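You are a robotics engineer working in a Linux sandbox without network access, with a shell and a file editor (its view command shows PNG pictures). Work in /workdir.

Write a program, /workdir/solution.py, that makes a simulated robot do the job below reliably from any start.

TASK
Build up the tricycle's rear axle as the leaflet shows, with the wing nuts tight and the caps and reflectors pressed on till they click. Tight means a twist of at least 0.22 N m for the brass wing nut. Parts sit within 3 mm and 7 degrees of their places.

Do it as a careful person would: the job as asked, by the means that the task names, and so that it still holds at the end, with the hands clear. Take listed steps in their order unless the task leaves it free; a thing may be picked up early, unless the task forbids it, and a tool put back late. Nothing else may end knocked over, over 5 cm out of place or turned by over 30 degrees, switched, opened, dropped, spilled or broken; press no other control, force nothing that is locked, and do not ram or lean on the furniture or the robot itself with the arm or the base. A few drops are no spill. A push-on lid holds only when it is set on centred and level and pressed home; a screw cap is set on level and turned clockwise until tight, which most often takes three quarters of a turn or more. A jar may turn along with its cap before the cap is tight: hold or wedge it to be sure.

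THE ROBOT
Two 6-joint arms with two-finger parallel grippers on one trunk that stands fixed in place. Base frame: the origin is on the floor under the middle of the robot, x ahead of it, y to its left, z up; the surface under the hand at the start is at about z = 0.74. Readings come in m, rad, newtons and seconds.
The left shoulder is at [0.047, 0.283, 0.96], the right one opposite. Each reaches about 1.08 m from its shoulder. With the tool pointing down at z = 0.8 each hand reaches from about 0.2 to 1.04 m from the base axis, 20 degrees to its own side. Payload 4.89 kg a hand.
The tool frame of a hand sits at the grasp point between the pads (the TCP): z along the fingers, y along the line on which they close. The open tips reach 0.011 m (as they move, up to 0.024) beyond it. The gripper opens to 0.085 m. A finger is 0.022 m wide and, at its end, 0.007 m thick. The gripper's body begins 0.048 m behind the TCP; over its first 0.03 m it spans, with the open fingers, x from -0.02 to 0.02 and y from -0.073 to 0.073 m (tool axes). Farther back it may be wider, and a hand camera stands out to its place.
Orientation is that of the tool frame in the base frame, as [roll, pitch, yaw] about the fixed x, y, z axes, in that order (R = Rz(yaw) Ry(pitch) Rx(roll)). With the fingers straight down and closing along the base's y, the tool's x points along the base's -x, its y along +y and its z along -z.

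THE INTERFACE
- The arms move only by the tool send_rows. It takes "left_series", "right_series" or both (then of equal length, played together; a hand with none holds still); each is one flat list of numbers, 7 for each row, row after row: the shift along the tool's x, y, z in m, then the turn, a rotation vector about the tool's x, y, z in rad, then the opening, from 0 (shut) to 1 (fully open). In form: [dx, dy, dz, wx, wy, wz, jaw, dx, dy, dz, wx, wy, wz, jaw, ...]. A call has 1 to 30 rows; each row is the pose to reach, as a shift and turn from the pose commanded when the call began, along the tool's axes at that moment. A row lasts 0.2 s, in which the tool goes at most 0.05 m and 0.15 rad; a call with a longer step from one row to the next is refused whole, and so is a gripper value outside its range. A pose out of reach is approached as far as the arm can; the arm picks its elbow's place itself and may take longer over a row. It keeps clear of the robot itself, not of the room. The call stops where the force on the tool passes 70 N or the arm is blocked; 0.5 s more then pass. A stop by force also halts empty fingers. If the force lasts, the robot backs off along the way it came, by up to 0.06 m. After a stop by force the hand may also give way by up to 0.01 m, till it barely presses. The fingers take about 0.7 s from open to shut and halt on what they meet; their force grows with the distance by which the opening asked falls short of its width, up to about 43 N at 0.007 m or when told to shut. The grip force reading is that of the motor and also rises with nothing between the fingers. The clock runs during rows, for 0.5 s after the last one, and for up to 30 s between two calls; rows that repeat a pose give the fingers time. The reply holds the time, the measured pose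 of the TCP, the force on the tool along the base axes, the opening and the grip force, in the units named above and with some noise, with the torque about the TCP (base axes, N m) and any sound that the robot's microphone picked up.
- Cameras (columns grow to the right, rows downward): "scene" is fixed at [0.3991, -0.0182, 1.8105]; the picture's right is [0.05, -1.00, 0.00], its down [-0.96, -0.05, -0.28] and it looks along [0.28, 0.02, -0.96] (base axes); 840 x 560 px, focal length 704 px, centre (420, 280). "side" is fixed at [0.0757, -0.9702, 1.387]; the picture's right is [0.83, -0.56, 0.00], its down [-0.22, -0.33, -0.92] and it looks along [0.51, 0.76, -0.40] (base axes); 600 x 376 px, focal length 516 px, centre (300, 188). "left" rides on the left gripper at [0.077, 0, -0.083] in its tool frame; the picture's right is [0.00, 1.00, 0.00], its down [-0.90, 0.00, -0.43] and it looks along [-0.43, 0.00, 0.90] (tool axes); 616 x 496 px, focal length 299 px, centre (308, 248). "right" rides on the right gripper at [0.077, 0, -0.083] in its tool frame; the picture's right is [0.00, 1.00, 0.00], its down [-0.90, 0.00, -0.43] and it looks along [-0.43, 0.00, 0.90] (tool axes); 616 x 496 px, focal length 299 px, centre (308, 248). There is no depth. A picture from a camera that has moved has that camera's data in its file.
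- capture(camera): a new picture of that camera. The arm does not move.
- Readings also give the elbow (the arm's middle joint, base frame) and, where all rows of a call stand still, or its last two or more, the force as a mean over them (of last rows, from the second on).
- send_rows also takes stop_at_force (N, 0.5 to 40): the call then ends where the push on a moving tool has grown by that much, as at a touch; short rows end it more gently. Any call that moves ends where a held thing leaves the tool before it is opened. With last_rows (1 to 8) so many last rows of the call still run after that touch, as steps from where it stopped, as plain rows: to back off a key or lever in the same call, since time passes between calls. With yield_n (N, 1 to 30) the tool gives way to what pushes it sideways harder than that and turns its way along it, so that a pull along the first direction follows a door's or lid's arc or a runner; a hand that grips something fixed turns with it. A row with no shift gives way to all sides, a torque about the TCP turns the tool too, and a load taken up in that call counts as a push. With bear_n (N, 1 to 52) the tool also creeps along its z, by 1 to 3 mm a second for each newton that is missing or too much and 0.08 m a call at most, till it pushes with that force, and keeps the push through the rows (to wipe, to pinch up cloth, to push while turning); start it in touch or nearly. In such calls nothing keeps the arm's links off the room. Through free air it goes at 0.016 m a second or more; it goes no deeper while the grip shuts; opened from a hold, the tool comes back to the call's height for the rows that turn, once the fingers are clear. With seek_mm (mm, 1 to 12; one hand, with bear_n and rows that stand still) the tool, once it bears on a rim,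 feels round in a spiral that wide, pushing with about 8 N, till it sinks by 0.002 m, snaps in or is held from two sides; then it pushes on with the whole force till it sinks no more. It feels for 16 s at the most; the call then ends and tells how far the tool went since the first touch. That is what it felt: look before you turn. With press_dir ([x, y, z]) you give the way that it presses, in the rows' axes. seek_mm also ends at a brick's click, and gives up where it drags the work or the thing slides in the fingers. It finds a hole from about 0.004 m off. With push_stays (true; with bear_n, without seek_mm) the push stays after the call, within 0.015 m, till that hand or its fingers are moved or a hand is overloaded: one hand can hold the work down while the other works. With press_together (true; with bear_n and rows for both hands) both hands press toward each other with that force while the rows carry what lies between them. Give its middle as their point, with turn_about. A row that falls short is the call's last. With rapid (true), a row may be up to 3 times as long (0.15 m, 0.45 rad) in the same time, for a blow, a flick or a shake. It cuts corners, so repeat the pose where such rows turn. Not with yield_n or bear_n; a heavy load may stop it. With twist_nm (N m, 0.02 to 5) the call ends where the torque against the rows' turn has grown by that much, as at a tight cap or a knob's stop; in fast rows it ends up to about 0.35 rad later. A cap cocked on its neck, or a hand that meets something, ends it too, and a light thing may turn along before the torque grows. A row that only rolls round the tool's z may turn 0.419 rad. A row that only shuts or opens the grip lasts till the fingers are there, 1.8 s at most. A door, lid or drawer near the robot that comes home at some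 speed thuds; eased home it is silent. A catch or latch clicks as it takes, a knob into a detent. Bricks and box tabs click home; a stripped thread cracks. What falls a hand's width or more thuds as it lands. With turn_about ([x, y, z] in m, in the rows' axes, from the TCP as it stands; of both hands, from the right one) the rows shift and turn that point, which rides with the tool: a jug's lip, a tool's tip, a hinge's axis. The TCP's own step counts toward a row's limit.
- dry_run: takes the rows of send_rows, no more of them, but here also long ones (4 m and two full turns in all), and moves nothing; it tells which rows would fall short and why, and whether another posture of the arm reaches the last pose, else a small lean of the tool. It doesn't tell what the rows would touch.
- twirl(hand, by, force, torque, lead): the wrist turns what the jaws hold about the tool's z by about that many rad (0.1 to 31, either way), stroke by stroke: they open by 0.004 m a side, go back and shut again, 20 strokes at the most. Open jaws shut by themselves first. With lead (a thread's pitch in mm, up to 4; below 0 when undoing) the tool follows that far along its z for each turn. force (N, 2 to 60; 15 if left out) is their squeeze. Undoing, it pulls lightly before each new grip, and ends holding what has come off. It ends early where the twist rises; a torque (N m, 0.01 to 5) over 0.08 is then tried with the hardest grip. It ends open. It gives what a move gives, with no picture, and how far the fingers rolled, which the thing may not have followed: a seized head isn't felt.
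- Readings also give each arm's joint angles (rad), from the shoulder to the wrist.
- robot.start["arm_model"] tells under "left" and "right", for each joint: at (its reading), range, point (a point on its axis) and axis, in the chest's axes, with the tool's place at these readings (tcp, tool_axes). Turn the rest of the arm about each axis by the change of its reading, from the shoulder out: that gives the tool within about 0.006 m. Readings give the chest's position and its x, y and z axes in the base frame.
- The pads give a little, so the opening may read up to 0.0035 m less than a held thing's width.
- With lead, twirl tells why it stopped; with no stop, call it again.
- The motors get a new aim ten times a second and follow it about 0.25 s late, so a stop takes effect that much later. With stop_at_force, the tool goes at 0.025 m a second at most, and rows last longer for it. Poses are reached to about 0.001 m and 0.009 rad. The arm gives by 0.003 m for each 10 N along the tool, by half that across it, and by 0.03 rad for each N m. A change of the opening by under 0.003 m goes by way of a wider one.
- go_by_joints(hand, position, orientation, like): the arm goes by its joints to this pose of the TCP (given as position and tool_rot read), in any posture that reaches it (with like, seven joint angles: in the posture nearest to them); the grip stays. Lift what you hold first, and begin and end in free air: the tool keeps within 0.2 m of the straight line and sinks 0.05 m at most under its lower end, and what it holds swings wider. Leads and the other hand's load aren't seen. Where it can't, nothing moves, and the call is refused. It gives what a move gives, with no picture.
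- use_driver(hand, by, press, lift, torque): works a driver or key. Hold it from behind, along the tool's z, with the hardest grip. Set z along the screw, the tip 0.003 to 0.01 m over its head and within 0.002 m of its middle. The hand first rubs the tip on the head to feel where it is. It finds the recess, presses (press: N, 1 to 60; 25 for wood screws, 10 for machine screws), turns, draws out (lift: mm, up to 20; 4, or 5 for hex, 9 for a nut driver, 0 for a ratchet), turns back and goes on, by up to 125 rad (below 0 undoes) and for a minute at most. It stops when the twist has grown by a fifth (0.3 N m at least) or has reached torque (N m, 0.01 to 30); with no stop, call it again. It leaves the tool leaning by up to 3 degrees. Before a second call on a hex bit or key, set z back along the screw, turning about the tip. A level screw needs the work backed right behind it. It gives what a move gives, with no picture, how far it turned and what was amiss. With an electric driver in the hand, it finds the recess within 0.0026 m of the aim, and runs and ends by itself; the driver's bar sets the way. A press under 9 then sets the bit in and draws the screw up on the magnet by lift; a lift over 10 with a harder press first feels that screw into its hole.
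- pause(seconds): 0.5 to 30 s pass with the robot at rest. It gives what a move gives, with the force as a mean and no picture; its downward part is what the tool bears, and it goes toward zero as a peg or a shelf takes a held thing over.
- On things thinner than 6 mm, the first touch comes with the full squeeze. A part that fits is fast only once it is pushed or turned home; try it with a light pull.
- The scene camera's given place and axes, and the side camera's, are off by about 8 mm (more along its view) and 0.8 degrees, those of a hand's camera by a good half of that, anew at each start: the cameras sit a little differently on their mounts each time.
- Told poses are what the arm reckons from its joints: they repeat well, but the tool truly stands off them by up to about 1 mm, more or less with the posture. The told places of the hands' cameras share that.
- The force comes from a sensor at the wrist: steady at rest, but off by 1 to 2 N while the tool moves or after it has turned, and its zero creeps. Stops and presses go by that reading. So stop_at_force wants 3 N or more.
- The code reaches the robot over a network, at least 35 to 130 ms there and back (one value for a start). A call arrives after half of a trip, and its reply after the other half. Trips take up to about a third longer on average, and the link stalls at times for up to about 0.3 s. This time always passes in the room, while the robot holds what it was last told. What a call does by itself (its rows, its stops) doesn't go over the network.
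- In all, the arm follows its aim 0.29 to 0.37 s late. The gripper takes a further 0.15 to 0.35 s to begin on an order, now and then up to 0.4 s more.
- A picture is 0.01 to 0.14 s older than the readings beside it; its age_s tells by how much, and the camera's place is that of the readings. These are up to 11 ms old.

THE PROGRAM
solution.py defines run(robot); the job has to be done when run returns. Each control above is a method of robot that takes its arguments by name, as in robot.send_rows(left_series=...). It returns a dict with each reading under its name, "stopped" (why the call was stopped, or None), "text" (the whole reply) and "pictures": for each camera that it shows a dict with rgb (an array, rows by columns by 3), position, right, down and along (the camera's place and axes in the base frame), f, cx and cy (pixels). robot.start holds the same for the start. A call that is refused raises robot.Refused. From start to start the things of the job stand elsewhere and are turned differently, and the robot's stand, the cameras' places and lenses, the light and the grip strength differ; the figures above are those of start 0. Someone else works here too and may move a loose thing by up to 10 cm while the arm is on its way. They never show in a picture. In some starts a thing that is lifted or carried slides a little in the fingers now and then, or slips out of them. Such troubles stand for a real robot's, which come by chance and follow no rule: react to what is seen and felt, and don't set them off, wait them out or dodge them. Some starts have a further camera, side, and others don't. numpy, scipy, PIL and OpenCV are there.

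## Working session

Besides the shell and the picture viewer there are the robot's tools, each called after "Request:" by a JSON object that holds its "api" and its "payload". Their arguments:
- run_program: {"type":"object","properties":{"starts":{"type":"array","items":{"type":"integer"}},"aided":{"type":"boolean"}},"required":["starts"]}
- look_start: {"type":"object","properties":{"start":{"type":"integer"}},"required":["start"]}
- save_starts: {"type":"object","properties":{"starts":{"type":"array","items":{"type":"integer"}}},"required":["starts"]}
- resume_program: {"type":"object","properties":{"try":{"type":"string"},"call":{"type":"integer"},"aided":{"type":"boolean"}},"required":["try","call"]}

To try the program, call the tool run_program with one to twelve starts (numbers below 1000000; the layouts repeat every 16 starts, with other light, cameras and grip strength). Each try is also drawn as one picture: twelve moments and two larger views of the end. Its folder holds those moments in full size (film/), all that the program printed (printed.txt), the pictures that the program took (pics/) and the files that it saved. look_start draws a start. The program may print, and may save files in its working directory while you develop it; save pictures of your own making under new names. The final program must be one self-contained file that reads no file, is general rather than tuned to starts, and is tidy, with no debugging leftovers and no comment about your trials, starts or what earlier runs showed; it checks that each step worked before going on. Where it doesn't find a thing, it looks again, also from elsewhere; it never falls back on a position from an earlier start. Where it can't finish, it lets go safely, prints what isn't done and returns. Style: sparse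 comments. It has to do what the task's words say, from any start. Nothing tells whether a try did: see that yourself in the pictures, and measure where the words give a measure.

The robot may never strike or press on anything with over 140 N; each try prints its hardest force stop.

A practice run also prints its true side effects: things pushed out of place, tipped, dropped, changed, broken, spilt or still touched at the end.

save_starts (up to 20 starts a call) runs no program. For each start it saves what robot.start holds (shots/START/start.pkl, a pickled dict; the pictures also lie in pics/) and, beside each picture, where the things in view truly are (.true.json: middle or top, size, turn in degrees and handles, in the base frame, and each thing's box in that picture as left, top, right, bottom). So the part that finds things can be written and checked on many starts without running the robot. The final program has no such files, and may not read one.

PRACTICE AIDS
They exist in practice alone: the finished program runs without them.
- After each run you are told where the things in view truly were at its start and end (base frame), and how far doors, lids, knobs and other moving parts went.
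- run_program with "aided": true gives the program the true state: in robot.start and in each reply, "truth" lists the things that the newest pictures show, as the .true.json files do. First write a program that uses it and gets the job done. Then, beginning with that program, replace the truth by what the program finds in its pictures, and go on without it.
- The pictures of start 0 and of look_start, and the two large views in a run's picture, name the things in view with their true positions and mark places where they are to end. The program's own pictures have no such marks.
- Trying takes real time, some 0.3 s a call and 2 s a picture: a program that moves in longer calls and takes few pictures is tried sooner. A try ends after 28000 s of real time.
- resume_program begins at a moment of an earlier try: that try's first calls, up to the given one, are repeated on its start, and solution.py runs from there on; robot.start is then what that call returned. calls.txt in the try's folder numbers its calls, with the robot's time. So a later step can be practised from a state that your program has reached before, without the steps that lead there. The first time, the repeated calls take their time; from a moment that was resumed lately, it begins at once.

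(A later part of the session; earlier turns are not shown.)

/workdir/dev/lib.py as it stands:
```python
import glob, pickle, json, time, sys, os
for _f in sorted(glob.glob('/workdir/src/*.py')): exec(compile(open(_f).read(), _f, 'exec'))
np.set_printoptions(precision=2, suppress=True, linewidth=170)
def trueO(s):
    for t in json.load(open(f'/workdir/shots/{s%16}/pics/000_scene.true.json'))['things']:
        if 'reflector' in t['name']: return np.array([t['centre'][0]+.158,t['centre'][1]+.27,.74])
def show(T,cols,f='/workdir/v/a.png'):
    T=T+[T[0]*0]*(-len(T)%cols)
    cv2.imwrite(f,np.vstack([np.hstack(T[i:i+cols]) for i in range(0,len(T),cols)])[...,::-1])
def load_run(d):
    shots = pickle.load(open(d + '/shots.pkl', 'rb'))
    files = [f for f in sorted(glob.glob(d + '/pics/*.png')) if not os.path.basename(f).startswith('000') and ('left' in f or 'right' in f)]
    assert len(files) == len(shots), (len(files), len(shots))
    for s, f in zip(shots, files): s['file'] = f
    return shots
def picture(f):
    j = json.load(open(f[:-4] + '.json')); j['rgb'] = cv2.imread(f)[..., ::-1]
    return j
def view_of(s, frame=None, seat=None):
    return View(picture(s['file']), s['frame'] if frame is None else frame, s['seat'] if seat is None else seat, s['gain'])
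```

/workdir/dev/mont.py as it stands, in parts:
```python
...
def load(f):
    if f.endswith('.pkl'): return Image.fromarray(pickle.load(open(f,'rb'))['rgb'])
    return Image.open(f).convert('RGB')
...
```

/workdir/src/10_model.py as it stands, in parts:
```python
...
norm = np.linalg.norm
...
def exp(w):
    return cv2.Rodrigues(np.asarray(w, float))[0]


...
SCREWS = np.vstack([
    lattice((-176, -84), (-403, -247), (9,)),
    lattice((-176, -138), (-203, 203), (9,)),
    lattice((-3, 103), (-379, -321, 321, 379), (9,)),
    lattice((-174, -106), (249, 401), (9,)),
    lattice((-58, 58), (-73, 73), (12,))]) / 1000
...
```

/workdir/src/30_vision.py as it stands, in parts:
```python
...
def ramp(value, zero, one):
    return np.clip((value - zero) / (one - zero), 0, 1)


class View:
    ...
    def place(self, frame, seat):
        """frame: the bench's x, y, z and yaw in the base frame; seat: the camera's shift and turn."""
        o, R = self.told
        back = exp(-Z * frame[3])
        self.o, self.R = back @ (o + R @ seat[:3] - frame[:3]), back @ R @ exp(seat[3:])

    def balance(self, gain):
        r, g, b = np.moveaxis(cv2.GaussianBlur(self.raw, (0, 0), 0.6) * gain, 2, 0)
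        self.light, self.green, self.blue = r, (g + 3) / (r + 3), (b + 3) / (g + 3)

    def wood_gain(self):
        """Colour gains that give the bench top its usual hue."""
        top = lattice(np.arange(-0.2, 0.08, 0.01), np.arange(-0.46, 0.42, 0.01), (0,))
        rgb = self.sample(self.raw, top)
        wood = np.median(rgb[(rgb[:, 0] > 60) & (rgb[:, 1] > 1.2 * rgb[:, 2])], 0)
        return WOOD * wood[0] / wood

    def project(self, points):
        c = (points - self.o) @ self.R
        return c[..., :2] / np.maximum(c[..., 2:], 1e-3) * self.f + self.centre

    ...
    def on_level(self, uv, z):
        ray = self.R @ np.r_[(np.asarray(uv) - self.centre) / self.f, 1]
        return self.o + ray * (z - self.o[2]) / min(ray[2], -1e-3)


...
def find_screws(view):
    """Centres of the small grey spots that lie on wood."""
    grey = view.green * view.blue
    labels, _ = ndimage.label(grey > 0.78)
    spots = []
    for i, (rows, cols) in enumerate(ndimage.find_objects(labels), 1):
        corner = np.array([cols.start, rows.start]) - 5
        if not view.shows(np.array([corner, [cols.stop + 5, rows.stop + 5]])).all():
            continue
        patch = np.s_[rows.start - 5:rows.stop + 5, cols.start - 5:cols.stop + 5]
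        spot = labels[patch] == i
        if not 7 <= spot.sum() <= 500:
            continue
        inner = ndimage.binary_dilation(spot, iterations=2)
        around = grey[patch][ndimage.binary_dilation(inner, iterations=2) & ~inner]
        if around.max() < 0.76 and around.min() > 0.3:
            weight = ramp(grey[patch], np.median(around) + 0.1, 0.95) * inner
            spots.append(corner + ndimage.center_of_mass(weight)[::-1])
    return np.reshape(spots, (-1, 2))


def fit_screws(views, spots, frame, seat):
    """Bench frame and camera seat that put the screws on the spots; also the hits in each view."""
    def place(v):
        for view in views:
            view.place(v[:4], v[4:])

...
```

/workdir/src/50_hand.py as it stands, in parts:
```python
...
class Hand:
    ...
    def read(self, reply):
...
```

Request:
{"api": "run_program", "payload": {"starts": [18,20,22,23,24,25,26,27,28,29,30,31], "aided": true}}

```text
start 18: the program ran to its end; ended at 61 s after 37 calls; force stops 0; side effects: none; picture: runs/012_start18/film.png
truly, at the start (base frame, m): axle spacer middle [0.643, 0.08, 0.757], turned 0.0 degrees; axle washer middle [0.643, 0.13, 0.763], turned 0.0 degrees; axle washer middle [0.643, 0.17, 0.763], turned 0.0 degrees; repainted wheel middle [0.85, 0.39, 0.82], turned 0.0 degrees; linch pin middle [0.7, -0.235, 0.772], turned -90.0 degrees; axle spacer middle [0.643, 0.0, 0.757], turned 0.0 degrees; axle washer middle [0.643, -0.05, 0.763], turned 0.0 degrees; axle washer middle [0.643, -0.09, 0.763], turned 0.0 degrees; repainted wheel middle [0.85, -0.31, 0.82], turned 0.0 degrees; linch pin middle [0.7, -0.335, 0.772], turned -90.0 degrees; rubber tread middle [0.66, 0.365, 0.764], turned -90.0 degrees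; axle cap middle [0.643, 0.219, 0.762], turned 0.0 degrees; tail reflector middle [0.642, -0.23, 0.761], turned -90.0 degrees; brass wing nut middle [0.978, -0.221, 0.751], turned 31.0 degrees; axle cap middle [0.643, -0.14, 0.762], turned 0.0 degrees; tail reflector middle [0.642, -0.34, 0.761], turned -90.0 degrees
truly, at the end (base frame, m): axle spacer middle [0.643, 0.08, 0.757], turned 0.0 degrees; axle washer middle [0.643, 0.13, 0.763], turned 0.0 degrees; axle washer middle [0.643, 0.17, 0.763], turned 0.0 degrees; repainted wheel middle [0.85, 0.39, 0.82], turned 0.0 degrees; linch pin middle [0.7, -0.235, 0.772], turned -90.0 degrees; axle spacer middle [0.643, 0.0, 0.757], turned 0.0 degrees; axle washer middle [0.643, -0.05, 0.763], turned 0.0 degrees; axle washer middle [0.643, -0.09, 0.763], turned 0.0 degrees; repainted wheel middle [0.85, -0.31, 0.82], turned 0.0 degrees; linch pin middle [0.7, -0.335, 0.772], turned -90.0 degrees; rubber tread middle [0.66, 0.365, 0.764], turned -90.0 degrees; axle cap middle [0.643, 0.219, 0.762], turned 0.0 degrees; tail reflector middle [0.642, -0.23, 0.761], turned -90.0 degrees; brass wing nut middle [0.978, -0.221, 0.751], turned 31.0 degrees; axle cap middle [0.643, -0.14, 0.762], turned 0.0 degrees; tail reflector middle [0.642, -0.34, 0.761], turned -90.0 degrees
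left [-0.97 -1.16 -0.56 -2.46] [-0.92 -2.49  9.56 -2.47  4.43  1.61] 6 21.3
right [ 0.37 -0.29  0.91  1.92] [-1.62 -0.84 -2.37 -3.02  0.11 -0.81] 11 40.7
61.0

start 20: the program ran to its end; ended at 53 s after 35 calls; force stops 0; side effects: none; picture: runs/012_start20/film.png
truly, at the start (base frame, m): axle spacer middle [0.693, 0.18, 0.757], turned 0.0 degrees; axle washer middle [0.693, 0.23, 0.763], turned 0.0 degrees; axle washer middle [0.693, 0.27, 0.763], turned 0.0 degrees; repainted wheel middle [0.9, 0.49, 0.82], turned 0.0 degrees; linch pin middle [0.75, -0.135, 0.772], turned -90.0 degrees; axle spacer middle [0.693, 0.1, 0.757], turned 0.0 degrees; axle washer middle [0.693, 0.05, 0.763], turned 0.0 degrees; axle washer middle [0.693, 0.01, 0.763], turned 0.0 degrees; repainted wheel middle [0.9, -0.21, 0.82], turned 0.0 degrees; linch pin middle [0.75, -0.235, 0.772], turned -90.0 degrees; rubber tread middle [0.71, 0.465, 0.764], turned -90.0 degrees; axle cap middle [0.693, 0.319, 0.762], turned 0.0 degrees; tail reflector middle [0.692, -0.13, 0.761], turned -90.0 degrees; brass wing nut middle [0.636, -0.164, 0.747], turned 103.0 degrees; axle cap middle [0.693, -0.04, 0.762], turned 0.0 degrees; tail reflector middle [0.692, -0.24, 0.761], turned -90.0 degrees
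truly, at the end (base frame, m): axle spacer middle [0.693, 0.18, 0.757], turned 0.0 degrees; axle washer middle [0.693, 0.23, 0.763], turned 0.0 degrees; axle washer middle [0.693, 0.27, 0.763], turned 0.0 degrees; repainted wheel middle [0.9, 0.49, 0.82], turned 0.0 degrees; linch pin middle [0.75, -0.135, 0.772], turned -90.0 degrees; axle spacer middle [0.693, 0.1, 0.757], turned 0.0 degrees; axle washer middle [0.693, 0.05, 0.763], turned 0.0 degrees; axle washer middle [0.693, 0.01, 0.763], turned 0.0 degrees; repainted wheel middle [0.9, -0.21, 0.82], turned 0.0 degrees; linch pin middle [0.75, -0.235, 0.772], turned -90.0 degrees; rubber tread middle [0.71, 0.465, 0.764], turned -90.0 degrees; axle cap middle [0.693, 0.319, 0.762], turned 0.0 degrees; tail reflector middle [0.692, -0.13, 0.761], turned -90.0 degrees; brass wing nut middle [0.636, -0.164, 0.747], turned 103.0 degrees; axle cap middle [0.693, -0.04, 0.762], turned 0.0 degrees; tail reflector middle [0.692, -0.24, 0.761], turned -90.0 degrees
left [-0.49 -1.93  0.38 -1.47] [ 2.02 -2.11 -1.77  5.61 -4.84 10.41] 5 15.7
right [-0.01 -0.73  1.35  0.31] [-3.39  2.19 -0.37 -8.37 -0.27 -0.33] 10 32.7
52.5

start 22: the program ran to its end; ended at 56 s after 35 calls; force stops 0; side effects: none; picture: runs/012_start22/film.png
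truly, at the start (base frame, m): axle spacer middle [0.643, 0.08, 0.757], turned 0.0 degrees; axle washer middle [0.643, 0.13, 0.763], turned 0.0 degrees; axle washer middle [0.643, 0.17, 0.763], turned 0.0 degrees; repainted wheel middle [0.85, 0.39, 0.82], turned 0.0 degrees; linch pin middle [0.7, -0.235, 0.772], turned -90.0 degrees; axle spacer middle [0.643, 0.0, 0.757], turned 0.0 degrees; axle washer middle [0.643, -0.05, 0.763], turned 0.0 degrees; axle washer middle [0.643, -0.09, 0.763], turned 0.0 degrees; repainted wheel middle [0.85, -0.31, 0.82], turned 0.0 degrees; linch pin middle [0.7, -0.335, 0.772], turned -90.0 degrees; rubber tread middle [0.66, 0.365, 0.764], turned -90.0 degrees; axle cap middle [0.643, 0.219, 0.762], turned 0.0 degrees; tail reflector middle [0.642, -0.23, 0.761], turned -90.0 degrees; brass wing nut middle [0.703, -0.174, 0.747], turned 175.0 degrees; axle cap middle [0.643, -0.14, 0.762], turned 0.0 degrees; tail reflector middle [0.642, -0.34, 0.761], turned -90.0 degrees
truly, at the end (base frame, m): axle spacer middle [0.643, 0.08, 0.757], turned 0.0 degrees; axle washer middle [0.643, 0.13, 0.763], turned 0.0 degrees; axle washer middle [0.643, 0.17, 0.763], turned 0.0 degrees; repainted wheel middle [0.85, 0.39, 0.82], turned 0.0 degrees; linch pin middle [0.7, -0.235, 0.772], turned -90.0 degrees; axle spacer middle [0.643, 0.0, 0.757], turned 0.0 degrees; axle washer middle [0.643, -0.05, 0.763], turned 0.0 degrees; axle washer middle [0.643, -0.09, 0.763], turned 0.0 degrees; repainted wheel middle [0.85, -0.31, 0.82], turned 0.0 degrees; linch pin middle [0.7, -0.335, 0.772], turned -90.0 degrees; rubber tread middle [0.66, 0.365, 0.764], turned -90.0 degrees; axle cap middle [0.643, 0.219, 0.762], turned 0.0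 degrees; tail reflector middle [0.642, -0.23, 0.761], turned -90.0 degrees; brass wing nut middle [0.703, -0.174, 0.747], turned 175.0 degrees; axle cap middle [0.643, -0.14, 0.762], turned 0.0 degrees; tail reflector middle [0.642, -0.34, 0.761], turned -90.0 degrees
left [-1.44 -0.89 -0.73 -3.63] [-3.02  1.61  2.19  6.16  1.9   6.03] 5 16.3
right [ 0.13 -0.52  1.37 -1.19] [ -2.88  -0.85   5.82  -6.05  -3.57 -10.21] 10 34.6
55.9

start 23: the program ran to its end; ended at 65 s after 37 calls; force stops 0; side effects: none; picture: runs/012_start23/film.png
truly, at the start (base frame, m): axle spacer middle [0.643, 0.08, 0.757], turned 0.0 degrees; axle washer middle [0.643, 0.13, 0.763], turned 0.0 degrees; axle washer middle [0.643, 0.17, 0.763], turned 0.0 degrees; repainted wheel middle [0.85, 0.39, 0.82], turned 0.0 degrees; linch pin middle [0.7, -0.235, 0.772], turned -90.0 degrees; axle spacer middle [0.643, 0.0, 0.757], turned 0.0 degrees; axle washer middle [0.643, -0.05, 0.763], turned 0.0 degrees; axle washer middle [0.643, -0.09, 0.763], turned 0.0 degrees; repainted wheel middle [0.85, -0.31, 0.82], turned 0.0 degrees; linch pin middle [0.7, -0.335, 0.772], turned -90.0 degrees; rubber tread middle [0.66, 0.365, 0.764], turned -90.0 degrees; axle cap middle [0.643, 0.22, 0.762], turned 0.0 degrees; tail reflector middle [0.642, -0.23, 0.761], turned -90.0 degrees; brass wing nut middle [0.622, -0.394, 0.751], turned 46.0 degrees; axle cap middle [0.643, -0.14, 0.762], turned 0.0 degrees; tail reflector middle [0.642, -0.34, 0.761], turned -90.0 degrees
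truly, at the end (base frame, m): axle spacer middle [0.643, 0.08, 0.757], turned 0.0 degrees; axle washer middle [0.643, 0.13, 0.763], turned 0.0 degrees; axle washer middle [0.643, 0.17, 0.763], turned 0.0 degrees; repainted wheel middle [0.85, 0.39, 0.82], turned 0.0 degrees; linch pin middle [0.7, -0.235, 0.772], turned -90.0 degrees; axle spacer middle [0.643, 0.0, 0.757], turned 0.0 degrees; axle washer middle [0.643, -0.05, 0.763], turned 0.0 degrees; axle washer middle [0.643, -0.09, 0.763], turned 0.0 degrees; repainted wheel middle [0.85, -0.31, 0.82], turned 0.0 degrees; rubber tread middle [0.66, 0.365, 0.764], turned -90.0 degrees; axle cap middle [0.643, 0.22, 0.762], turned 0.0 degrees; tail reflector middle [0.642, -0.23, 0.761], turned -90.0 degrees; brass wing nut middle [0.622, -0.394, 0.751], turned 46.0 degrees; axle cap middle [0.643, -0.14, 0.762], turned 0.0 degrees; tail reflector middle [0.642, -0.34, 0.761], turned -90.0 degrees; brass wing nut middle [0.975, -0.219, 0.751], turned 132.0 degrees
left [-0.05 -0.44 -0.21 -0.66] [ 4.26 -0.99 -8.88 -4.19 -0.63 11.3 ] 6 21.6
right [ 0.6  -0.49  0.65  0.2 ] [ 1.78 -0.1   0.39  6.77  6.28 -0.43] 11 40.1
65.1

start 24: the program ran to its end; ended at 60 s after 37 calls; force stops 0; side effects: none; picture: runs/012_start24/film.png
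truly, at the start (base frame, m): axle spacer middle [0.643, 0.08, 0.757], turned 0.0 degrees; axle washer middle [0.643, 0.13, 0.763], turned 0.0 degrees; axle washer middle [0.643, 0.17, 0.763], turned 0.0 degrees; repainted wheel middle [0.85, 0.39, 0.82], turned 0.0 degrees; linch pin middle [0.7, -0.235, 0.772], turned -90.0 degrees; axle spacer middle [0.643, 0.0, 0.757], turned 0.0 degrees; axle washer middle [0.643, -0.05, 0.763], turned 0.0 degrees; axle washer middle [0.643, -0.09, 0.763], turned 0.0 degrees; repainted wheel middle [0.85, -0.31, 0.82], turned 0.0 degrees; linch pin middle [0.7, -0.335, 0.772], turned -90.0 degrees; rubber tread middle [0.66, 0.365, 0.764], turned -90.0 degrees; axle cap middle [0.643, 0.22, 0.762], turned 0.0 degrees; tail reflector middle [0.642, -0.23, 0.761], turned -90.0 degrees; brass wing nut middle [0.73, -0.387, 0.748], turned 27.0 degrees; axle cap middle [0.643, -0.14, 0.762], turned 0.0 degrees; tail reflector middle [0.642, -0.34, 0.761], turned -90.0 degrees
truly, at the end (base frame, m): axle spacer middle [0.643, 0.08, 0.757], turned 0.0 degrees; axle washer middle [0.643, 0.13, 0.763], turned 0.0 degrees; axle washer middle [0.643, 0.17, 0.763], turned 0.0 degrees; repainted wheel middle [0.85, 0.39, 0.82], turned 0.0 degrees; linch pin middle [0.7, -0.235, 0.772], turned -90.0 degrees; axle spacer middle [0.643, 0.0, 0.757], turned 0.0 degrees; axle washer middle [0.643, -0.05, 0.763], turned 0.0 degrees; axle washer middle [0.643, -0.09, 0.763], turned 0.0 degrees; repainted wheel middle [0.85, -0.31, 0.82], turned 0.0 degrees; linch pin middle [0.7, -0.335, 0.772], turned -90.0 degrees; rubber tread middle [0.66, 0.365, 0.764], turned -90.0 degrees; axle cap middle [0.643, 0.22, 0.762], turned 0.0 degrees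; tail reflector middle [0.642, -0.23, 0.761], turned -90.0 degrees; brass wing nut middle [0.73, -0.387, 0.748], turned 27.0 degrees; axle cap middle [0.643, -0.14, 0.762], turned 0.0 degrees; tail reflector middle [0.642, -0.34, 0.761], turned -90.0 degrees
left [-0.62 -0.82 -0.67 -1.61] [ 4.9   2.17 -3.49  9.03 -2.92 -5.25] 6 20.6
right [-0.13 -0.84  0.68 -0.76] [ 1.64 -1.08 -4.03 -2.7   5.32 -2.88] 11 38.9
59.9

start 25: the program ran to its end; ended at 53 s after 35 calls; force stops 0; side effects: none; picture: runs/012_start25/film.png
truly, at the start (base frame, m): axle spacer middle [0.643, 0.18, 0.757], turned 0.0 degrees; axle washer middle [0.643, 0.23, 0.763], turned 0.0 degrees; axle washer middle [0.643, 0.27, 0.763], turned 0.0 degrees; repainted wheel middle [0.85, 0.49, 0.82], turned 0.0 degrees; linch pin middle [0.7, -0.135, 0.772], turned -90.0 degrees; axle spacer middle [0.643, 0.1, 0.757], turned 0.0 degrees; axle washer middle [0.643, 0.05, 0.763], turned 0.0 degrees; axle washer middle [0.643, 0.01, 0.763], turned 0.0 degrees; repainted wheel middle [0.85, -0.21, 0.82], turned 0.0 degrees; linch pin middle [0.7, -0.235, 0.772], turned -90.0 degrees; rubber tread middle [0.66, 0.465, 0.764], turned -90.0 degrees; axle cap middle [0.643, 0.319, 0.762], turned 0.0 degrees; tail reflector middle [0.642, -0.13, 0.761], turned -90.0 degrees; brass wing nut middle [0.649, -0.091, 0.75], turned -3.0 degrees; axle cap middle [0.643, -0.04, 0.762], turned 0.0 degrees; tail reflector middle [0.642, -0.24, 0.761], turned -90.0 degrees
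truly, at the end (base frame, m): axle spacer middle [0.643, 0.18, 0.757], turned 0.0 degrees; axle washer middle [0.643, 0.23, 0.763], turned 0.0 degrees; axle washer middle [0.643, 0.27, 0.763], turned 0.0 degrees; repainted wheel middle [0.85, 0.49, 0.82], turned 0.0 degrees; linch pin middle [0.7, -0.135, 0.772], turned -90.0 degrees; axle spacer middle [0.643, 0.1, 0.757], turned 0.0 degrees; axle washer middle [0.643, 0.05, 0.763], turned 0.0 degrees; axle washer middle [0.643, 0.01, 0.763], turned 0.0 degrees; repainted wheel middle [0.85, -0.21, 0.82], turned 0.0 degrees; linch pin middle [0.7, -0.235, 0.772], turned -90.0 degrees; rubber tread middle [0.66, 0.465, 0.764], turned -90.0 degrees; axle cap middle [0.643, 0.319, 0.762], turned 0.0 degrees; tail reflector middle [0.642, -0.13, 0.761], turned -90.0 degrees; brass wing nut middle [0.649, -0.091, 0.75], turned -3.0 degrees; axle cap middle [0.643, -0.04, 0.762], turned 0.0 degrees; tail reflector middle [0.642, -0.24, 0.761], turned -90.0 degrees
left [ 0.02 -0.74 -0.48 -0.5 ] [  5.05  -1.89 -12.61  -0.89  -2.79   8.73] 5 16.1
right [-0.17  0.32  0.58 -0.16] [ 1.16 -0.18 -7.74  1.18  0.24  3.85] 10 33.9
53.2

start 26: the program ran to its end; ended at 59 s after 35 calls; force stops 0; side effects: none; picture: runs/012_start26/film.png
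truly, at the start (base frame, m): axle spacer middle [0.643, 0.08, 0.757], turned 0.0 degrees; axle washer middle [0.643, 0.13, 0.763], turned 0.0 degrees; axle washer middle [0.643, 0.17, 0.763], turned 0.0 degrees; repainted wheel middle [0.85, 0.39, 0.82], turned 0.0 degrees; linch pin middle [0.7, -0.235, 0.772], turned -90.0 degrees; axle spacer middle [0.643, 0.0, 0.757], turned 0.0 degrees; axle washer middle [0.643, -0.05, 0.763], turned 0.0 degrees; axle washer middle [0.643, -0.09, 0.763], turned 0.0 degrees; repainted wheel middle [0.85, -0.31, 0.82], turned 0.0 degrees; linch pin middle [0.7, -0.335, 0.772], turned -90.0 degrees; rubber tread middle [0.66, 0.365, 0.764], turned -90.0 degrees; axle cap middle [0.643, 0.22, 0.762], turned 0.0 degrees; tail reflector middle [0.642, -0.23, 0.761], turned -90.0 degrees; brass wing nut middle [0.954, -0.24, 0.751], turned -1.0 degrees; axle cap middle [0.643, -0.14, 0.762], turned 0.0 degrees; tail reflector middle [0.642, -0.34, 0.761], turned -90.0 degrees
truly, at the end (base frame, m): axle spacer middle [0.643, 0.08, 0.757], turned 0.0 degrees; axle washer middle [0.643, 0.13, 0.763], turned 0.0 degrees; axle washer middle [0.643, 0.17, 0.763], turned 0.0 degrees; repainted wheel middle [0.85, 0.39, 0.82], turned 0.0 degrees; linch pin middle [0.7, -0.235, 0.772], turned -90.0 degrees; axle spacer middle [0.643, 0.0, 0.757], turned 0.0 degrees; axle washer middle [0.643, -0.05, 0.763], turned 0.0 degrees; axle washer middle [0.643, -0.09, 0.763], turned 0.0 degrees; repainted wheel middle [0.85, -0.31, 0.82], turned 0.0 degrees; linch pin middle [0.7, -0.335, 0.772], turned -90.0 degrees; rubber tread middle [0.66, 0.365, 0.764], turned -90.0 degrees; axle cap middle [0.643, 0.22, 0.762], turned 0.0 degrees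; tail reflector middle [0.642, -0.23, 0.761], turned -90.0 degrees; brass wing nut middle [0.954, -0.24, 0.751], turned -1.0 degrees; axle cap middle [0.643, -0.14, 0.762], turned 0.0 degrees; tail reflector middle [0.642, -0.34, 0.761], turned -90.0 degrees
  results = [sum_labels(input * grids[dir].astype(float), labels, index) / normalizer
left [-0.05  0.04 -0.03 -1.11] [-0.61 -2.96 -0.82  6.58 -9.57  9.36] 5 16.5
right [-1.41 -0.58  0.35  1.81] [ 3.25  2.13  3.9   2.46 -1.44 -7.03] 10 34.4
58.9

start 27: the program ran to its end; ended at 54 s after 35 calls; force stops 0; side effects: none; picture: runs/012_start27/film.png
truly, at the start (base frame, m): axle spacer middle [0.643, 0.13, 0.757], turned 0.0 degrees; axle washer middle [0.643, 0.18, 0.763], turned 0.0 degrees; axle washer middle [0.643, 0.22, 0.763], turned 0.0 degrees; repainted wheel middle [0.85, 0.44, 0.82], turned 0.0 degrees; linch pin middle [0.7, -0.185, 0.772], turned -90.0 degrees; axle spacer middle [0.643, 0.05, 0.757], turned 0.0 degrees; axle washer middle [0.643, 0.0, 0.763], turned 0.0 degrees; axle washer middle [0.643, -0.04, 0.763], turned 0.0 degrees; repainted wheel middle [0.85, -0.26, 0.82], turned 0.0 degrees; linch pin middle [0.7, -0.285, 0.772], turned -90.0 degrees; rubber tread middle [0.66, 0.415, 0.764], turned -90.0 degrees; axle cap middle [0.643, 0.269, 0.762], turned 0.0 degrees; tail reflector middle [0.642, -0.18, 0.761], turned -90.0 degrees; brass wing nut middle [0.818, -0.335, 0.751], turned -60.0 degrees; axle cap middle [0.643, -0.09, 0.762], turned 0.0 degrees; tail reflector middle [0.642, -0.29, 0.761], turned -90.0 degrees
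truly, at the end (base frame, m): axle spacer middle [0.643, 0.13, 0.757], turned 0.0 degrees; axle washer middle [0.643, 0.18, 0.763], turned 0.0 degrees; axle washer middle [0.643, 0.22, 0.763], turned 0.0 degrees; repainted wheel middle [0.85, 0.44, 0.82], turned 0.0 degrees; linch pin middle [0.7, -0.185, 0.772], turned -90.0 degrees; axle spacer middle [0.643, 0.05, 0.757], turned 0.0 degrees; axle washer middle [0.643, 0.0, 0.763], turned 0.0 degrees; axle washer middle [0.643, -0.04, 0.763], turned 0.0 degrees; repainted wheel middle [0.85, -0.26, 0.82], turned 0.0 degrees; linch pin middle [0.7, -0.285, 0.772], turned -90.0 degrees; rubber tread middle [0.66, 0.415, 0.764], turned -90.0 degrees; axle cap middle [0.643, 0.269, 0.762], turned 0.0 degrees; tail reflector middle [0.642, -0.18, 0.761], turned -90.0 degrees; brass wing nut middle [0.818, -0.335, 0.751], turned -60.0 degrees; axle cap middle [0.643, -0.09, 0.762], turned 0.0 degrees; tail reflector middle [0.642, -0.29, 0.761], turned -90.0 degrees
left [-1.09 -1.01 -0.19 -3.  ] [-3.23 -8.47 -1.17  2.95 -4.24  9.04] 5 15.2
right [-1.65 -0.99  0.64 -1.46] [ -0.62   2.27 -10.59   0.    -8.16   3.57] 10 31.9
53.5

start 28: the program ran to its end; ended at 62 s after 37 calls; force stops 0; side effects: none; picture: runs/012_start28/film.png
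truly, at the start (base frame, m): axle spacer middle [0.643, 0.08, 0.757], turned 0.0 degrees; axle washer middle [0.643, 0.13, 0.763], turned 0.0 degrees; axle washer middle [0.643, 0.17, 0.763], turned 0.0 degrees; repainted wheel middle [0.85, 0.39, 0.82], turned 0.0 degrees; linch pin middle [0.7, -0.235, 0.772], turned -90.0 degrees; axle spacer middle [0.643, 0.0, 0.757], turned 0.0 degrees; axle washer middle [0.643, -0.05, 0.763], turned 0.0 degrees; axle washer middle [0.643, -0.09, 0.763], turned 0.0 degrees; repainted wheel middle [0.85, -0.31, 0.82], turned 0.0 degrees; linch pin middle [0.7, -0.335, 0.772], turned -90.0 degrees; rubber tread middle [0.66, 0.365, 0.764], turned -90.0 degrees; axle cap middle [0.643, 0.219, 0.762], turned 0.0 degrees; tail reflector middle [0.642, -0.23, 0.761], turned -90.0 degrees; brass wing nut middle [0.688, -0.402, 0.747], turned 3.0 degrees; axle cap middle [0.643, -0.14, 0.762], turned 0.0 degrees; tail reflector middle [0.642, -0.34, 0.761], turned -90.0 degrees
truly, at the end (base frame, m): axle spacer middle [0.643, 0.08, 0.757], turned 0.0 degrees; axle washer middle [0.643, 0.13, 0.763], turned 0.0 degrees; axle washer middle [0.643, 0.17, 0.763], turned 0.0 degrees; repainted wheel middle [0.85, 0.39, 0.82], turned 0.0 degrees; linch pin middle [0.7, -0.235, 0.772], turned -90.0 degrees; axle spacer middle [0.643, 0.0, 0.757], turned 0.0 degrees; axle washer middle [0.643, -0.05, 0.763], turned 0.0 degrees; axle washer middle [0.643, -0.09, 0.763], turned 0.0 degrees; repainted wheel middle [0.85, -0.31, 0.82], turned 0.0 degrees; linch pin middle [0.7, -0.335, 0.772], turned -90.0 degrees; rubber tread middle [0.66, 0.365, 0.764], turned -90.0 degrees; axle cap middle [0.643, 0.219, 0.762], turned 0.0 degrees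; tail reflector middle [0.642, -0.23, 0.761], turned -90.0 degrees; brass wing nut middle [0.688, -0.402, 0.747], turned 3.0 degrees; axle cap middle [0.643, -0.14, 0.762], turned 0.0 degrees; tail reflector middle [0.642, -0.34, 0.761], turned -90.0 degrees
left [-0.47 -0.76 -0.12 -2.45] [-4.24 -1.63 -4.91  2.03 -6.8   2.16] 6 20.7
right [-0.56  1.99  0.04  0.76] [-3.11 -0.95  4.52 -1.88  6.95  7.  ] 11 39.3
61.5

start 29: the program ran to its end; ended at 68 s after 37 calls; force stops 0; side effects: none; picture: runs/012_start29/film.png
truly, at the start (base frame, m): axle spacer middle [0.643, 0.08, 0.757], turned 0.0 degrees; axle washer middle [0.643, 0.13, 0.763], turned 0.0 degrees; axle washer middle [0.643, 0.17, 0.763], turned 0.0 degrees; repainted wheel middle [0.85, 0.39, 0.82], turned 0.0 degrees; linch pin middle [0.7, -0.235, 0.772], turned -90.0 degrees; axle spacer middle [0.643, 0.0, 0.757], turned 0.0 degrees; axle washer middle [0.643, -0.05, 0.763], turned 0.0 degrees; axle washer middle [0.643, -0.09, 0.763], turned 0.0 degrees; repainted wheel middle [0.85, -0.31, 0.82], turned 0.0 degrees; linch pin middle [0.7, -0.335, 0.772], turned -90.0 degrees; rubber tread middle [0.66, 0.365, 0.764], turned -90.0 degrees; axle cap middle [0.643, 0.219, 0.762], turned 0.0 degrees; tail reflector middle [0.642, -0.23, 0.761], turned -90.0 degrees; brass wing nut middle [0.752, -0.086, 0.751], turned 81.0 degrees; axle cap middle [0.643, -0.14, 0.762], turned 0.0 degrees; tail reflector middle [0.642, -0.34, 0.761], turned -90.0 degrees
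truly, at the end (base frame, m): axle spacer middle [0.643, 0.08, 0.757], turned 0.0 degrees; axle washer middle [0.643, 0.13, 0.763], turned 0.0 degrees; axle washer middle [0.643, 0.17, 0.763], turned 0.0 degrees; repainted wheel middle [0.85, 0.39, 0.82], turned 0.0 degrees; linch pin middle [0.7, -0.235, 0.772], turned -90.0 degrees; axle spacer middle [0.643, 0.0, 0.757], turned 0.0 degrees; axle washer middle [0.643, -0.05, 0.763], turned 0.0 degrees; axle washer middle [0.643, -0.09, 0.763], turned 0.0 degrees; repainted wheel middle [0.85, -0.31, 0.82], turned 0.0 degrees; rubber tread middle [0.66, 0.365, 0.764], turned -90.0 degrees; axle cap middle [0.643, 0.219, 0.762], turned 0.0 degrees; tail reflector middle [0.642, -0.23, 0.761], turned -90.0 degrees; brass wing nut middle [0.752, -0.086, 0.751], turned 81.0 degrees; axle cap middle [0.643, -0.14, 0.762], turned 0.0 degrees; tail reflector middle [0.642, -0.34, 0.761], turned -90.0 degrees; brass wing nut middle [0.724, -0.145, 0.751], turned -42.0 degrees
left [-0.66  0.22 -1.07 -0.71] [ 2.53 -7.3   2.96 -2.63 -0.64  2.3 ] 5 16.3
right [-0.25  1.37  0.58  0.12] [ -6.53  -2.64 -12.08 -12.89   3.88   0.54] 10 33.9
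68.0

start 30: the program ran to its end; ended at 56 s after 35 calls; force stops 0; side effects: none; picture: runs/012_start30/film.png
truly, at the start (base frame, m): axle spacer middle [0.693, 0.13, 0.757], turned 0.0 degrees; axle washer middle [0.693, 0.18, 0.763], turned 0.0 degrees; axle washer middle [0.693, 0.22, 0.763], turned 0.0 degrees; repainted wheel middle [0.9, 0.44, 0.82], turned 0.0 degrees; linch pin middle [0.75, -0.185, 0.772], turned -90.0 degrees; axle spacer middle [0.693, 0.05, 0.757], turned 0.0 degrees; axle washer middle [0.693, 0.0, 0.763], turned 0.0 degrees; axle washer middle [0.693, -0.04, 0.763], turned 0.0 degrees; repainted wheel middle [0.9, -0.26, 0.82], turned 0.0 degrees; linch pin middle [0.75, -0.285, 0.772], turned -90.0 degrees; rubber tread middle [0.71, 0.415, 0.764], turned -90.0 degrees; axle cap middle [0.693, 0.269, 0.762], turned 0.0 degrees; tail reflector middle [0.692, -0.18, 0.761], turned -90.0 degrees; brass wing nut middle [0.787, -0.108, 0.751], turned -7.0 degrees; axle cap middle [0.693, -0.09, 0.762], turned 0.0 degrees; tail reflector middle [0.692, -0.29, 0.761], turned -90.0 degrees
truly, at the end (base frame, m): axle spacer middle [0.693, 0.13, 0.757], turned 0.0 degrees; axle washer middle [0.693, 0.18, 0.763], turned 0.0 degrees; axle washer middle [0.693, 0.22, 0.763], turned 0.0 degrees; repainted wheel middle [0.9, 0.44, 0.82], turned 0.0 degrees; linch pin middle [0.75, -0.185, 0.772], turned -90.0 degrees; axle spacer middle [0.693, 0.05, 0.757], turned 0.0 degrees; axle washer middle [0.693, 0.0, 0.763], turned 0.0 degrees; axle washer middle [0.693, -0.04, 0.763], turned 0.0 degrees; repainted wheel middle [0.9, -0.26, 0.82], turned 0.0 degrees; linch pin middle [0.75, -0.285, 0.772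], turned -90.0 degrees; rubber tread middle [0.71, 0.415, 0.764], turned -90.0 degrees; axle cap middle [0.693, 0.269, 0.762], turned 0.0 degrees; tail reflector middle [0.692, -0.18, 0.761], turned -90.0 degrees; brass wing nut middle [0.787, -0.108, 0.751], turned -7.0 degrees; axle cap middle [0.693, -0.09, 0.762], turned 0.0 degrees; tail reflector middle [0.692, -0.29, 0.761], turned -90.0 degrees
left [-0.7  -0.91 -0.32 -3.54] [  2.17  -2.2    7.77   2.18  -3.03 -11.32] 5 16.4
right [ 0.85 -0.16  1.03 -0.85] [ -0.83  -3.77  -5.3  -17.56  -1.08   7.71] 10 34.3
56.3

start 31: the program ran to its end; ended at 58 s after 37 calls; force stops 0; side effects: none; picture: runs/012_start31/film.png
truly, at the start (base frame, m): axle spacer middle [0.643, 0.08, 0.757], turned 0.0 degrees; axle washer middle [0.643, 0.13, 0.763], turned 0.0 degrees; axle washer middle [0.643, 0.17, 0.763], turned 0.0 degrees; repainted wheel middle [0.85, 0.39, 0.82], turned 0.0 degrees; linch pin middle [0.7, -0.235, 0.772], turned -90.0 degrees; axle spacer middle [0.643, 0.0, 0.757], turned 0.0 degrees; axle washer middle [0.643, -0.05, 0.763], turned 0.0 degrees; axle washer middle [0.643, -0.09, 0.763], turned 0.0 degrees; repainted wheel middle [0.85, -0.31, 0.82], turned 0.0 degrees; linch pin middle [0.7, -0.335, 0.772], turned -90.0 degrees; rubber tread middle [0.66, 0.365, 0.764], turned -90.0 degrees; axle cap middle [0.643, 0.219, 0.762], turned 0.0 degrees; tail reflector middle [0.642, -0.23, 0.761], turned -90.0 degrees; brass wing nut middle [0.657, -0.287, 0.76], turned 85.0 degrees; axle cap middle [0.643, -0.14, 0.762], turned 0.0 degrees; tail reflector middle [0.642, -0.34, 0.761], turned -90.0 degrees
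truly, at the end (base frame, m): axle spacer middle [0.643, 0.08, 0.757], turned 0.0 degrees; axle washer middle [0.643, 0.13, 0.763], turned 0.0 degrees; axle washer middle [0.643, 0.17, 0.763], turned 0.0 degrees; repainted wheel middle [0.85, 0.39, 0.82], turned 0.0 degrees; linch pin middle [0.7, -0.235, 0.772], turned -90.0 degrees; axle spacer middle [0.643, 0.0, 0.757], turned 0.0 degrees; axle washer middle [0.643, -0.05, 0.763], turned 0.0 degrees; axle washer middle [0.643, -0.09, 0.763], turned 0.0 degrees; repainted wheel middle [0.85, -0.31, 0.82], turned 0.0 degrees; linch pin middle [0.7, -0.335, 0.772], turned -90.0 degrees; rubber tread middle [0.66, 0.365, 0.764], turned -90.0 degrees; axle cap middle [0.643, 0.219, 0.762], turned 0.0 degrees; tail reflector middle [0.642, -0.23, 0.761], turned -90.0 degrees; brass wing nut middle [0.657, -0.287, 0.76], turned 85.0 degrees; axle cap middle [0.643, -0.14, 0.762], turned 0.0 degrees; tail reflector middle [0.642, -0.34, 0.761], turned -90.0 degrees
left [ 0.52 -0.08 -0.03  0.97] [-2.66  0.85 -0.23 12.18  0.79  2.47] 6 20.4
right [ 0.47  0.25  0.61 -0.84] [-1.05  0.19  0.34 -0.84 -5.69 -8.77] 11 38.4
58.1
```

```bash
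cd /workdir && ls -la --time-style=full-iso runs/012*/printed.txt
```

```text
-rw-r--r-- 1 agent agent 159 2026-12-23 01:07:09.863494873 +0000 runs/012_start18/printed.txt
-rw-r--r-- 1 agent agent 159 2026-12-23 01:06:40.703885986 +0000 runs/012_start20/printed.txt
-rw-r--r-- 1 agent agent 165 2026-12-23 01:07:06.586559399 +0000 runs/012_start22/printed.txt
-rw-r--r-- 1 agent agent 159 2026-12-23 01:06:53.105442966 +0000 runs/012_start23/printed.txt
-rw-r--r-- 1 agent agent 159 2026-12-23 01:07:35.695977350 +0000 runs/012_start24/printed.txt
-rw-r--r-- 1 agent agent 165 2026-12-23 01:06:40.948693891 +0000 runs/012_start25/printed.txt
-rw-r--r-- 1 agent agent 436 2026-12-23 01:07:08.355586784 +0000 runs/012_start26/printed.txt
-rw-r--r-- 1 agent agent 165 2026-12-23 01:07:00.686592110 +0000 runs/012_start27/printed.txt
-rw-r--r-- 1 agent agent 159 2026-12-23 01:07:37.138593647 +0000 runs/012_start28/printed.txt
-rw-r--r-- 1 agent agent 165 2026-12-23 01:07:41.636369588 +0000 runs/012_start29/printed.txt
-rw-r--r-- 1 agent agent 171 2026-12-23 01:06:44.342350739 +0000 runs/012_start30/printed.txt
-rw-r--r-- 1 agent agent 159 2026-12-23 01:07:34.719324441 +0000 runs/012_start31/printed.txt
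```

```bash
cd /workdir
python - <<'EOF'
import re
s=open('src/30_vision.py').read()
s=s.replace("""        if around.max() < 0.76 and around.min() > 0.3:
            weight = ramp(grey[patch], np.median(around) + 0.1, 0.95) * inner
            spots.append""","""        weight = ramp(grey[patch], min(np.median(around) + 0.1, 0.75), 0.95) * inner
        if around.max() < 0.76 and around.min() > 0.3:
            spots.append""")
open('src/30_vision.py','w').write(s)
EOF
cat > dev/b2.py <<'EOF'
exec(open('/workdir/dev/lib.py').read())
D=[]
for d in sorted(glob.glob('runs/010_*')+glob.glob('runs/012_*')):
    st=int(d.split('start')[1]); S=load_run(d); O=trueO(st)
    for h in ('left','right'):
        ss=[s for s in S if s['hand']==h and s['who'][0]=='calibrate']
        V=[view_of(s) for s in ss]; g=V[0].wood_gain()
        for v in V: v.balance(g)
        sp=[find_screws(v) for v in V]
        fr,seat,hits=fit_screws(V,sp,ss[0]['frame'],np.zeros(6))
        obs=[]
        for k,v in enumerate(V):
            v.place(fr,seat)
            for uv in sp[k]:
                dd=[norm(v.on_level(uv,s[2])-s) for s in SCREWS]; j=int(np.argmin(dd))
                if dd[j]<0.005: obs.append((k,j,uv))
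        D.append(dict(st=st,h=h,told=[v.told for v in V],f=V[0].f,c=V[0].centre,obs=obs,O=O,seat=seat,q=[s['q'] for s in ss]))
        print(st,h,hits,[len(x) for x in sp],V[0].f,V[0].size)
pickle.dump(D,open('v/cal.pkl','wb'))
EOF
python dev/b2.py
```

```text
16 left [2 3 3 4 3 5] [6, 10, 6, 12, 10, 8] 299.2 [616 496]
16 right [5 6 7 6 4] [10, 10, 11, 13, 11] 299.2 [616 496]
19 left [4 4 3 4 2 5] [7, 8, 3, 6, 5, 7] 299.2 [616 496]
19 right [5 4 7 6 4] [9, 8, 10, 11, 10] 299.2 [616 496]
18 left [4 4 3 4 2 5] [9, 8, 5, 8, 7, 8] 299.2 [616 496]
18 right [5 5 7 6 4] [7, 9, 10, 16, 14] 299.2 [616 496]
20 left [3 6 3 4 3] [7, 11, 6, 13, 12] 299.2 [616 496]
20 right [6 7 7 6 4] [8, 12, 10, 13, 11] 299.2 [616 496]
22 left [4 3 3 4 3] [6, 9, 4, 9, 7] 299.2 [616 496]
22 right [6 8 7 6 3] [10, 14, 9, 10, 8] 299.2 [616 496]
23 left [2 3 3 4 3 5] [6, 11, 4, 10, 7, 11] 299.2 [616 496]
23 right [6 6 7 6 4] [10, 9, 9, 9, 12] 299.2 [616 496]
24 left [2 4 3 4 3 5] [5, 11, 5, 13, 9, 10] 299.2 [616 496]
24 right [4 5 7 6 4] [8, 10, 11, 15, 14] 299.2 [616 496]
25 left [3 4 3 4 3] [6, 13, 5, 7, 8] 299.2 [616 496]
25 right [7 4 7 6 4] [12, 9, 9, 16, 13] 299.2 [616 496]
26 left [3 4 3 3 3] [6, 10, 4, 8, 7] 299.2 [616 496]
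26 right [6 5 7 6 4] [12, 9, 10, 14, 12] 299.2 [616 496]
27 left [4 5 3 4 3] [8, 11, 5, 8, 5] 299.2 [616 496]
27 right [5 5 7 6 4] [11, 13, 9, 13, 8] 299.2 [616 496]
28 left [2 5 4 4 3 4] [5, 11, 5, 7, 6, 8] 299.2 [616 496]
28 right [7 6 7 6 4] [11, 9, 9, 10, 8] 299.2 [616 496]
29 left [3 4 3 4 3] [6, 9, 4, 9, 6] 299.2 [616 496]
29 right [5 6 7 6 4] [10, 10, 10, 18, 14] 299.2 [616 496]
30 left [5 5 3 6 3] [9, 10, 6, 15, 9] 299.2 [616 496]
30 right [7 7 7 6 4] [12, 13, 10, 13, 11] 299.2 [616 496]
31 left [2 4 3 4 3 5] [5, 11, 3, 10, 6, 8] 299.2 [616 496]
31 right [4 6 7 6 4] [8, 9, 10, 13, 11] 299.2 [616 496]
```

```bash
cd /workdir && cat > dev/b3.py <<'EOF'
exec(open('/workdir/dev/lib.py').read())
D=pickle.load(open('v/cal.pkl','rb'))
def res(x,split=False):
    S=SCREWS+x[:len(SCREWS)*3].reshape(-1,3); out=[]
    for i,d in enumerate(D):
        seat=x[len(SCREWS)*3+6*i:][:6]; Rs=exp(seat[3:])
        k=np.array([o[0] for o in d['obs']]); j=np.array([o[1] for o in d['obs']]); uv=np.array([o[2] for o in d['obs']])
        o=np.array([t[0]+t[1]@seat[:3]-d['O'] for t in d['told']]); R=np.array([t[1]@Rs for t in d['told']])
        c=np.einsum('ni,nij->nj',S[j]-o[k],R[k]); out.append(c[:,:2]/c[:,2:]*d['f']+d['c']-uv)
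    if split: return out
    return np.r_[np.vstack(out).ravel(), x[:len(SCREWS)*3]/0.01]
x0=np.r_[np.zeros(len(SCREWS)*3),np.ravel([d['seat'] for d in D])]
r=least_squares(res,x0,loss='soft_l1',f_scale=0.5,x_scale=1e-3,max_nfev=30)
cnt=np.bincount([o[1] for d in D for o in d['obs']],minlength=len(SCREWS))
for s,dx,n in zip(SCREWS,r.x[:len(SCREWS)*3].reshape(-1,3),cnt): print(s*1e3,dx*1e3,n)
R=res(r.x,True); print('rms',np.sqrt(np.mean(np.vstack(R)**2)), np.median(np.abs(np.vstack(R))))
for d,e in list(zip(D,R))[:8]:
    k=np.array([o[0] for o in d['obs']])
    print(d['st'],d['h'],*[f"{e[k==i].mean(0)}±{e[k==i].std(0).mean():.2f}" for i in set(k)])
S=load_run('runs/012_start18'); T=[]
for s in S[:6]+S[6:9]:
    v=view_of(s,np.r_[trueO(18),0],D[4 if s['hand']=='left' else 5]['seat']); v.balance(view_of(S[0 if s['hand']=='left' else 6]).wood_gain()); im=v.raw.astype(np.uint8).copy()
    for uv in find_screws(v): cv2.circle(im,tuple(int(a) for a in uv),9,(0,255,0),1)
    for uv in v.project(SCREWS): cv2.circle(im,tuple(int(a) for a in np.clip(uv,-99,999)),12,(0,0,255),1)
    T.append(cv2.resize(im,None,fx=.8,fy=.8,interpolation=cv2.INTER_AREA))
show(T,3)
EOF
python dev/b3.py
```

```text
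[-176. -403.    9.] [-0.2  -0.35  0.78] 29
[-176. -247.    9.] [-0.12 -0.17  0.58] 71
[ -84. -403.    9.] [-5.26  1.94  4.32] 9
[ -84. -247.    9.] [-0.09 -0.19  0.69] 55
[-176. -203.    9.] [-0.13 -0.07  0.61] 70
[-176.  203.    9.] [-0.07 -0.24 -0.1 ] 76
[-138. -203.    9.] [-0.12 -0.08  0.61] 70
[-138.  203.    9.] [-0.07 -0.25 -0.06] 76
[  -3. -379.    9.] [-0.05 -0.49  0.5 ] 3
[  -3. -321.    9.] [ 0.25 -0.48  0.4 ] 50
[ -3. 321.   9.] [ 0.14 -0.22 -0.18] 68
[ -3. 379.   9.] [ 0.03  0.09 -0.77] 15
[ 103. -379.    9.] [-0.  0. -0.] 0
[ 103. -321.    9.] [ 0.26 -0.48  0.55] 25
[103. 321.   9.] [-0.   -0.31 -0.  ] 32
[103. 379.   9.] [ 0.  0. -0.] 0
[-174.  249.    9.] [-1.01 -2.18  0.03] 48
[-174.  401.    9.] [-1.14  1.69 -0.09] 22
[-106.  249.    9.] [ 0.96 -2.25  0.08] 29
[-106.  401.    9.] [ 1.1   1.85 -0.02] 20
[-58. -73.  12.] [ 0.2   0.71 -0.22] 17
[-58.  73.  12.] [-1.25 -0.44 -0.31] 9
[ 58. -73.  12.] [0. 0. 0.] 0
[58. 73. 12.] [-0.  0. -0.] 0
rms 0.7343329506264678 0.2536918728756774
16 left [-0.19  0.06]±0.22 [-0.   -0.32]±0.07 [-0.12  0.17]±0.14 [-0.01  0.16]±0.09 [0.05 0.04]±0.10 [ 0.14 -0.09]±0.12
16 right [0.05 0.21]±0.12 [ 0.24 -0.3 ]±0.18 [ 0.08 -0.18]±0.17 [-0.14  0.26]±0.15 [-0.29  0.04]±0.05
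19 left [ 0.05 -0.22]±0.08 [-0.25  0.54]±0.11 [ 0.7  -0.01]±0.03 [ 0.12 -0.25]±0.25 [-0.5 -0.2]±0.09 [0.05 0.06]±0.13
19 right [-0.29 -0.05]±0.19 [-0.79 -0.15]±0.12 [-0.01 -0.06]±0.08 [ 0.32 -0.07]±0.17 [-1.12  0.76]±2.00
18 left [-0.    0.16]±0.18 [-0.64  0.19]±0.11 [ 0.04 -0.16]±0.15 [ 0.76 -0.36]±0.10 [ 0.12 -0.4 ]±0.13 [-0.12  0.22]±0.20
18 right [-0.17 -0.27]±0.31 [-1.83  0.24]±0.40 [ 0.09 -0.39]±0.19 [0.15 0.01]±0.17 [0.49 1.43]±0.37
20 left [ 0.7  -0.16]±0.41 [-0.84  1.19]±0.69 [0.82 0.34]±0.62 [ 0.  -0.4]±0.36 [-0.5  -1.02]±0.38
20 right [ 0.19 -0.19]±0.14 [-0.46 -0.72]±0.43 [0.17 0.25]±0.16 [ 0.03 -0.02]±0.18 [-0.33  0.7 ]±0.32
```

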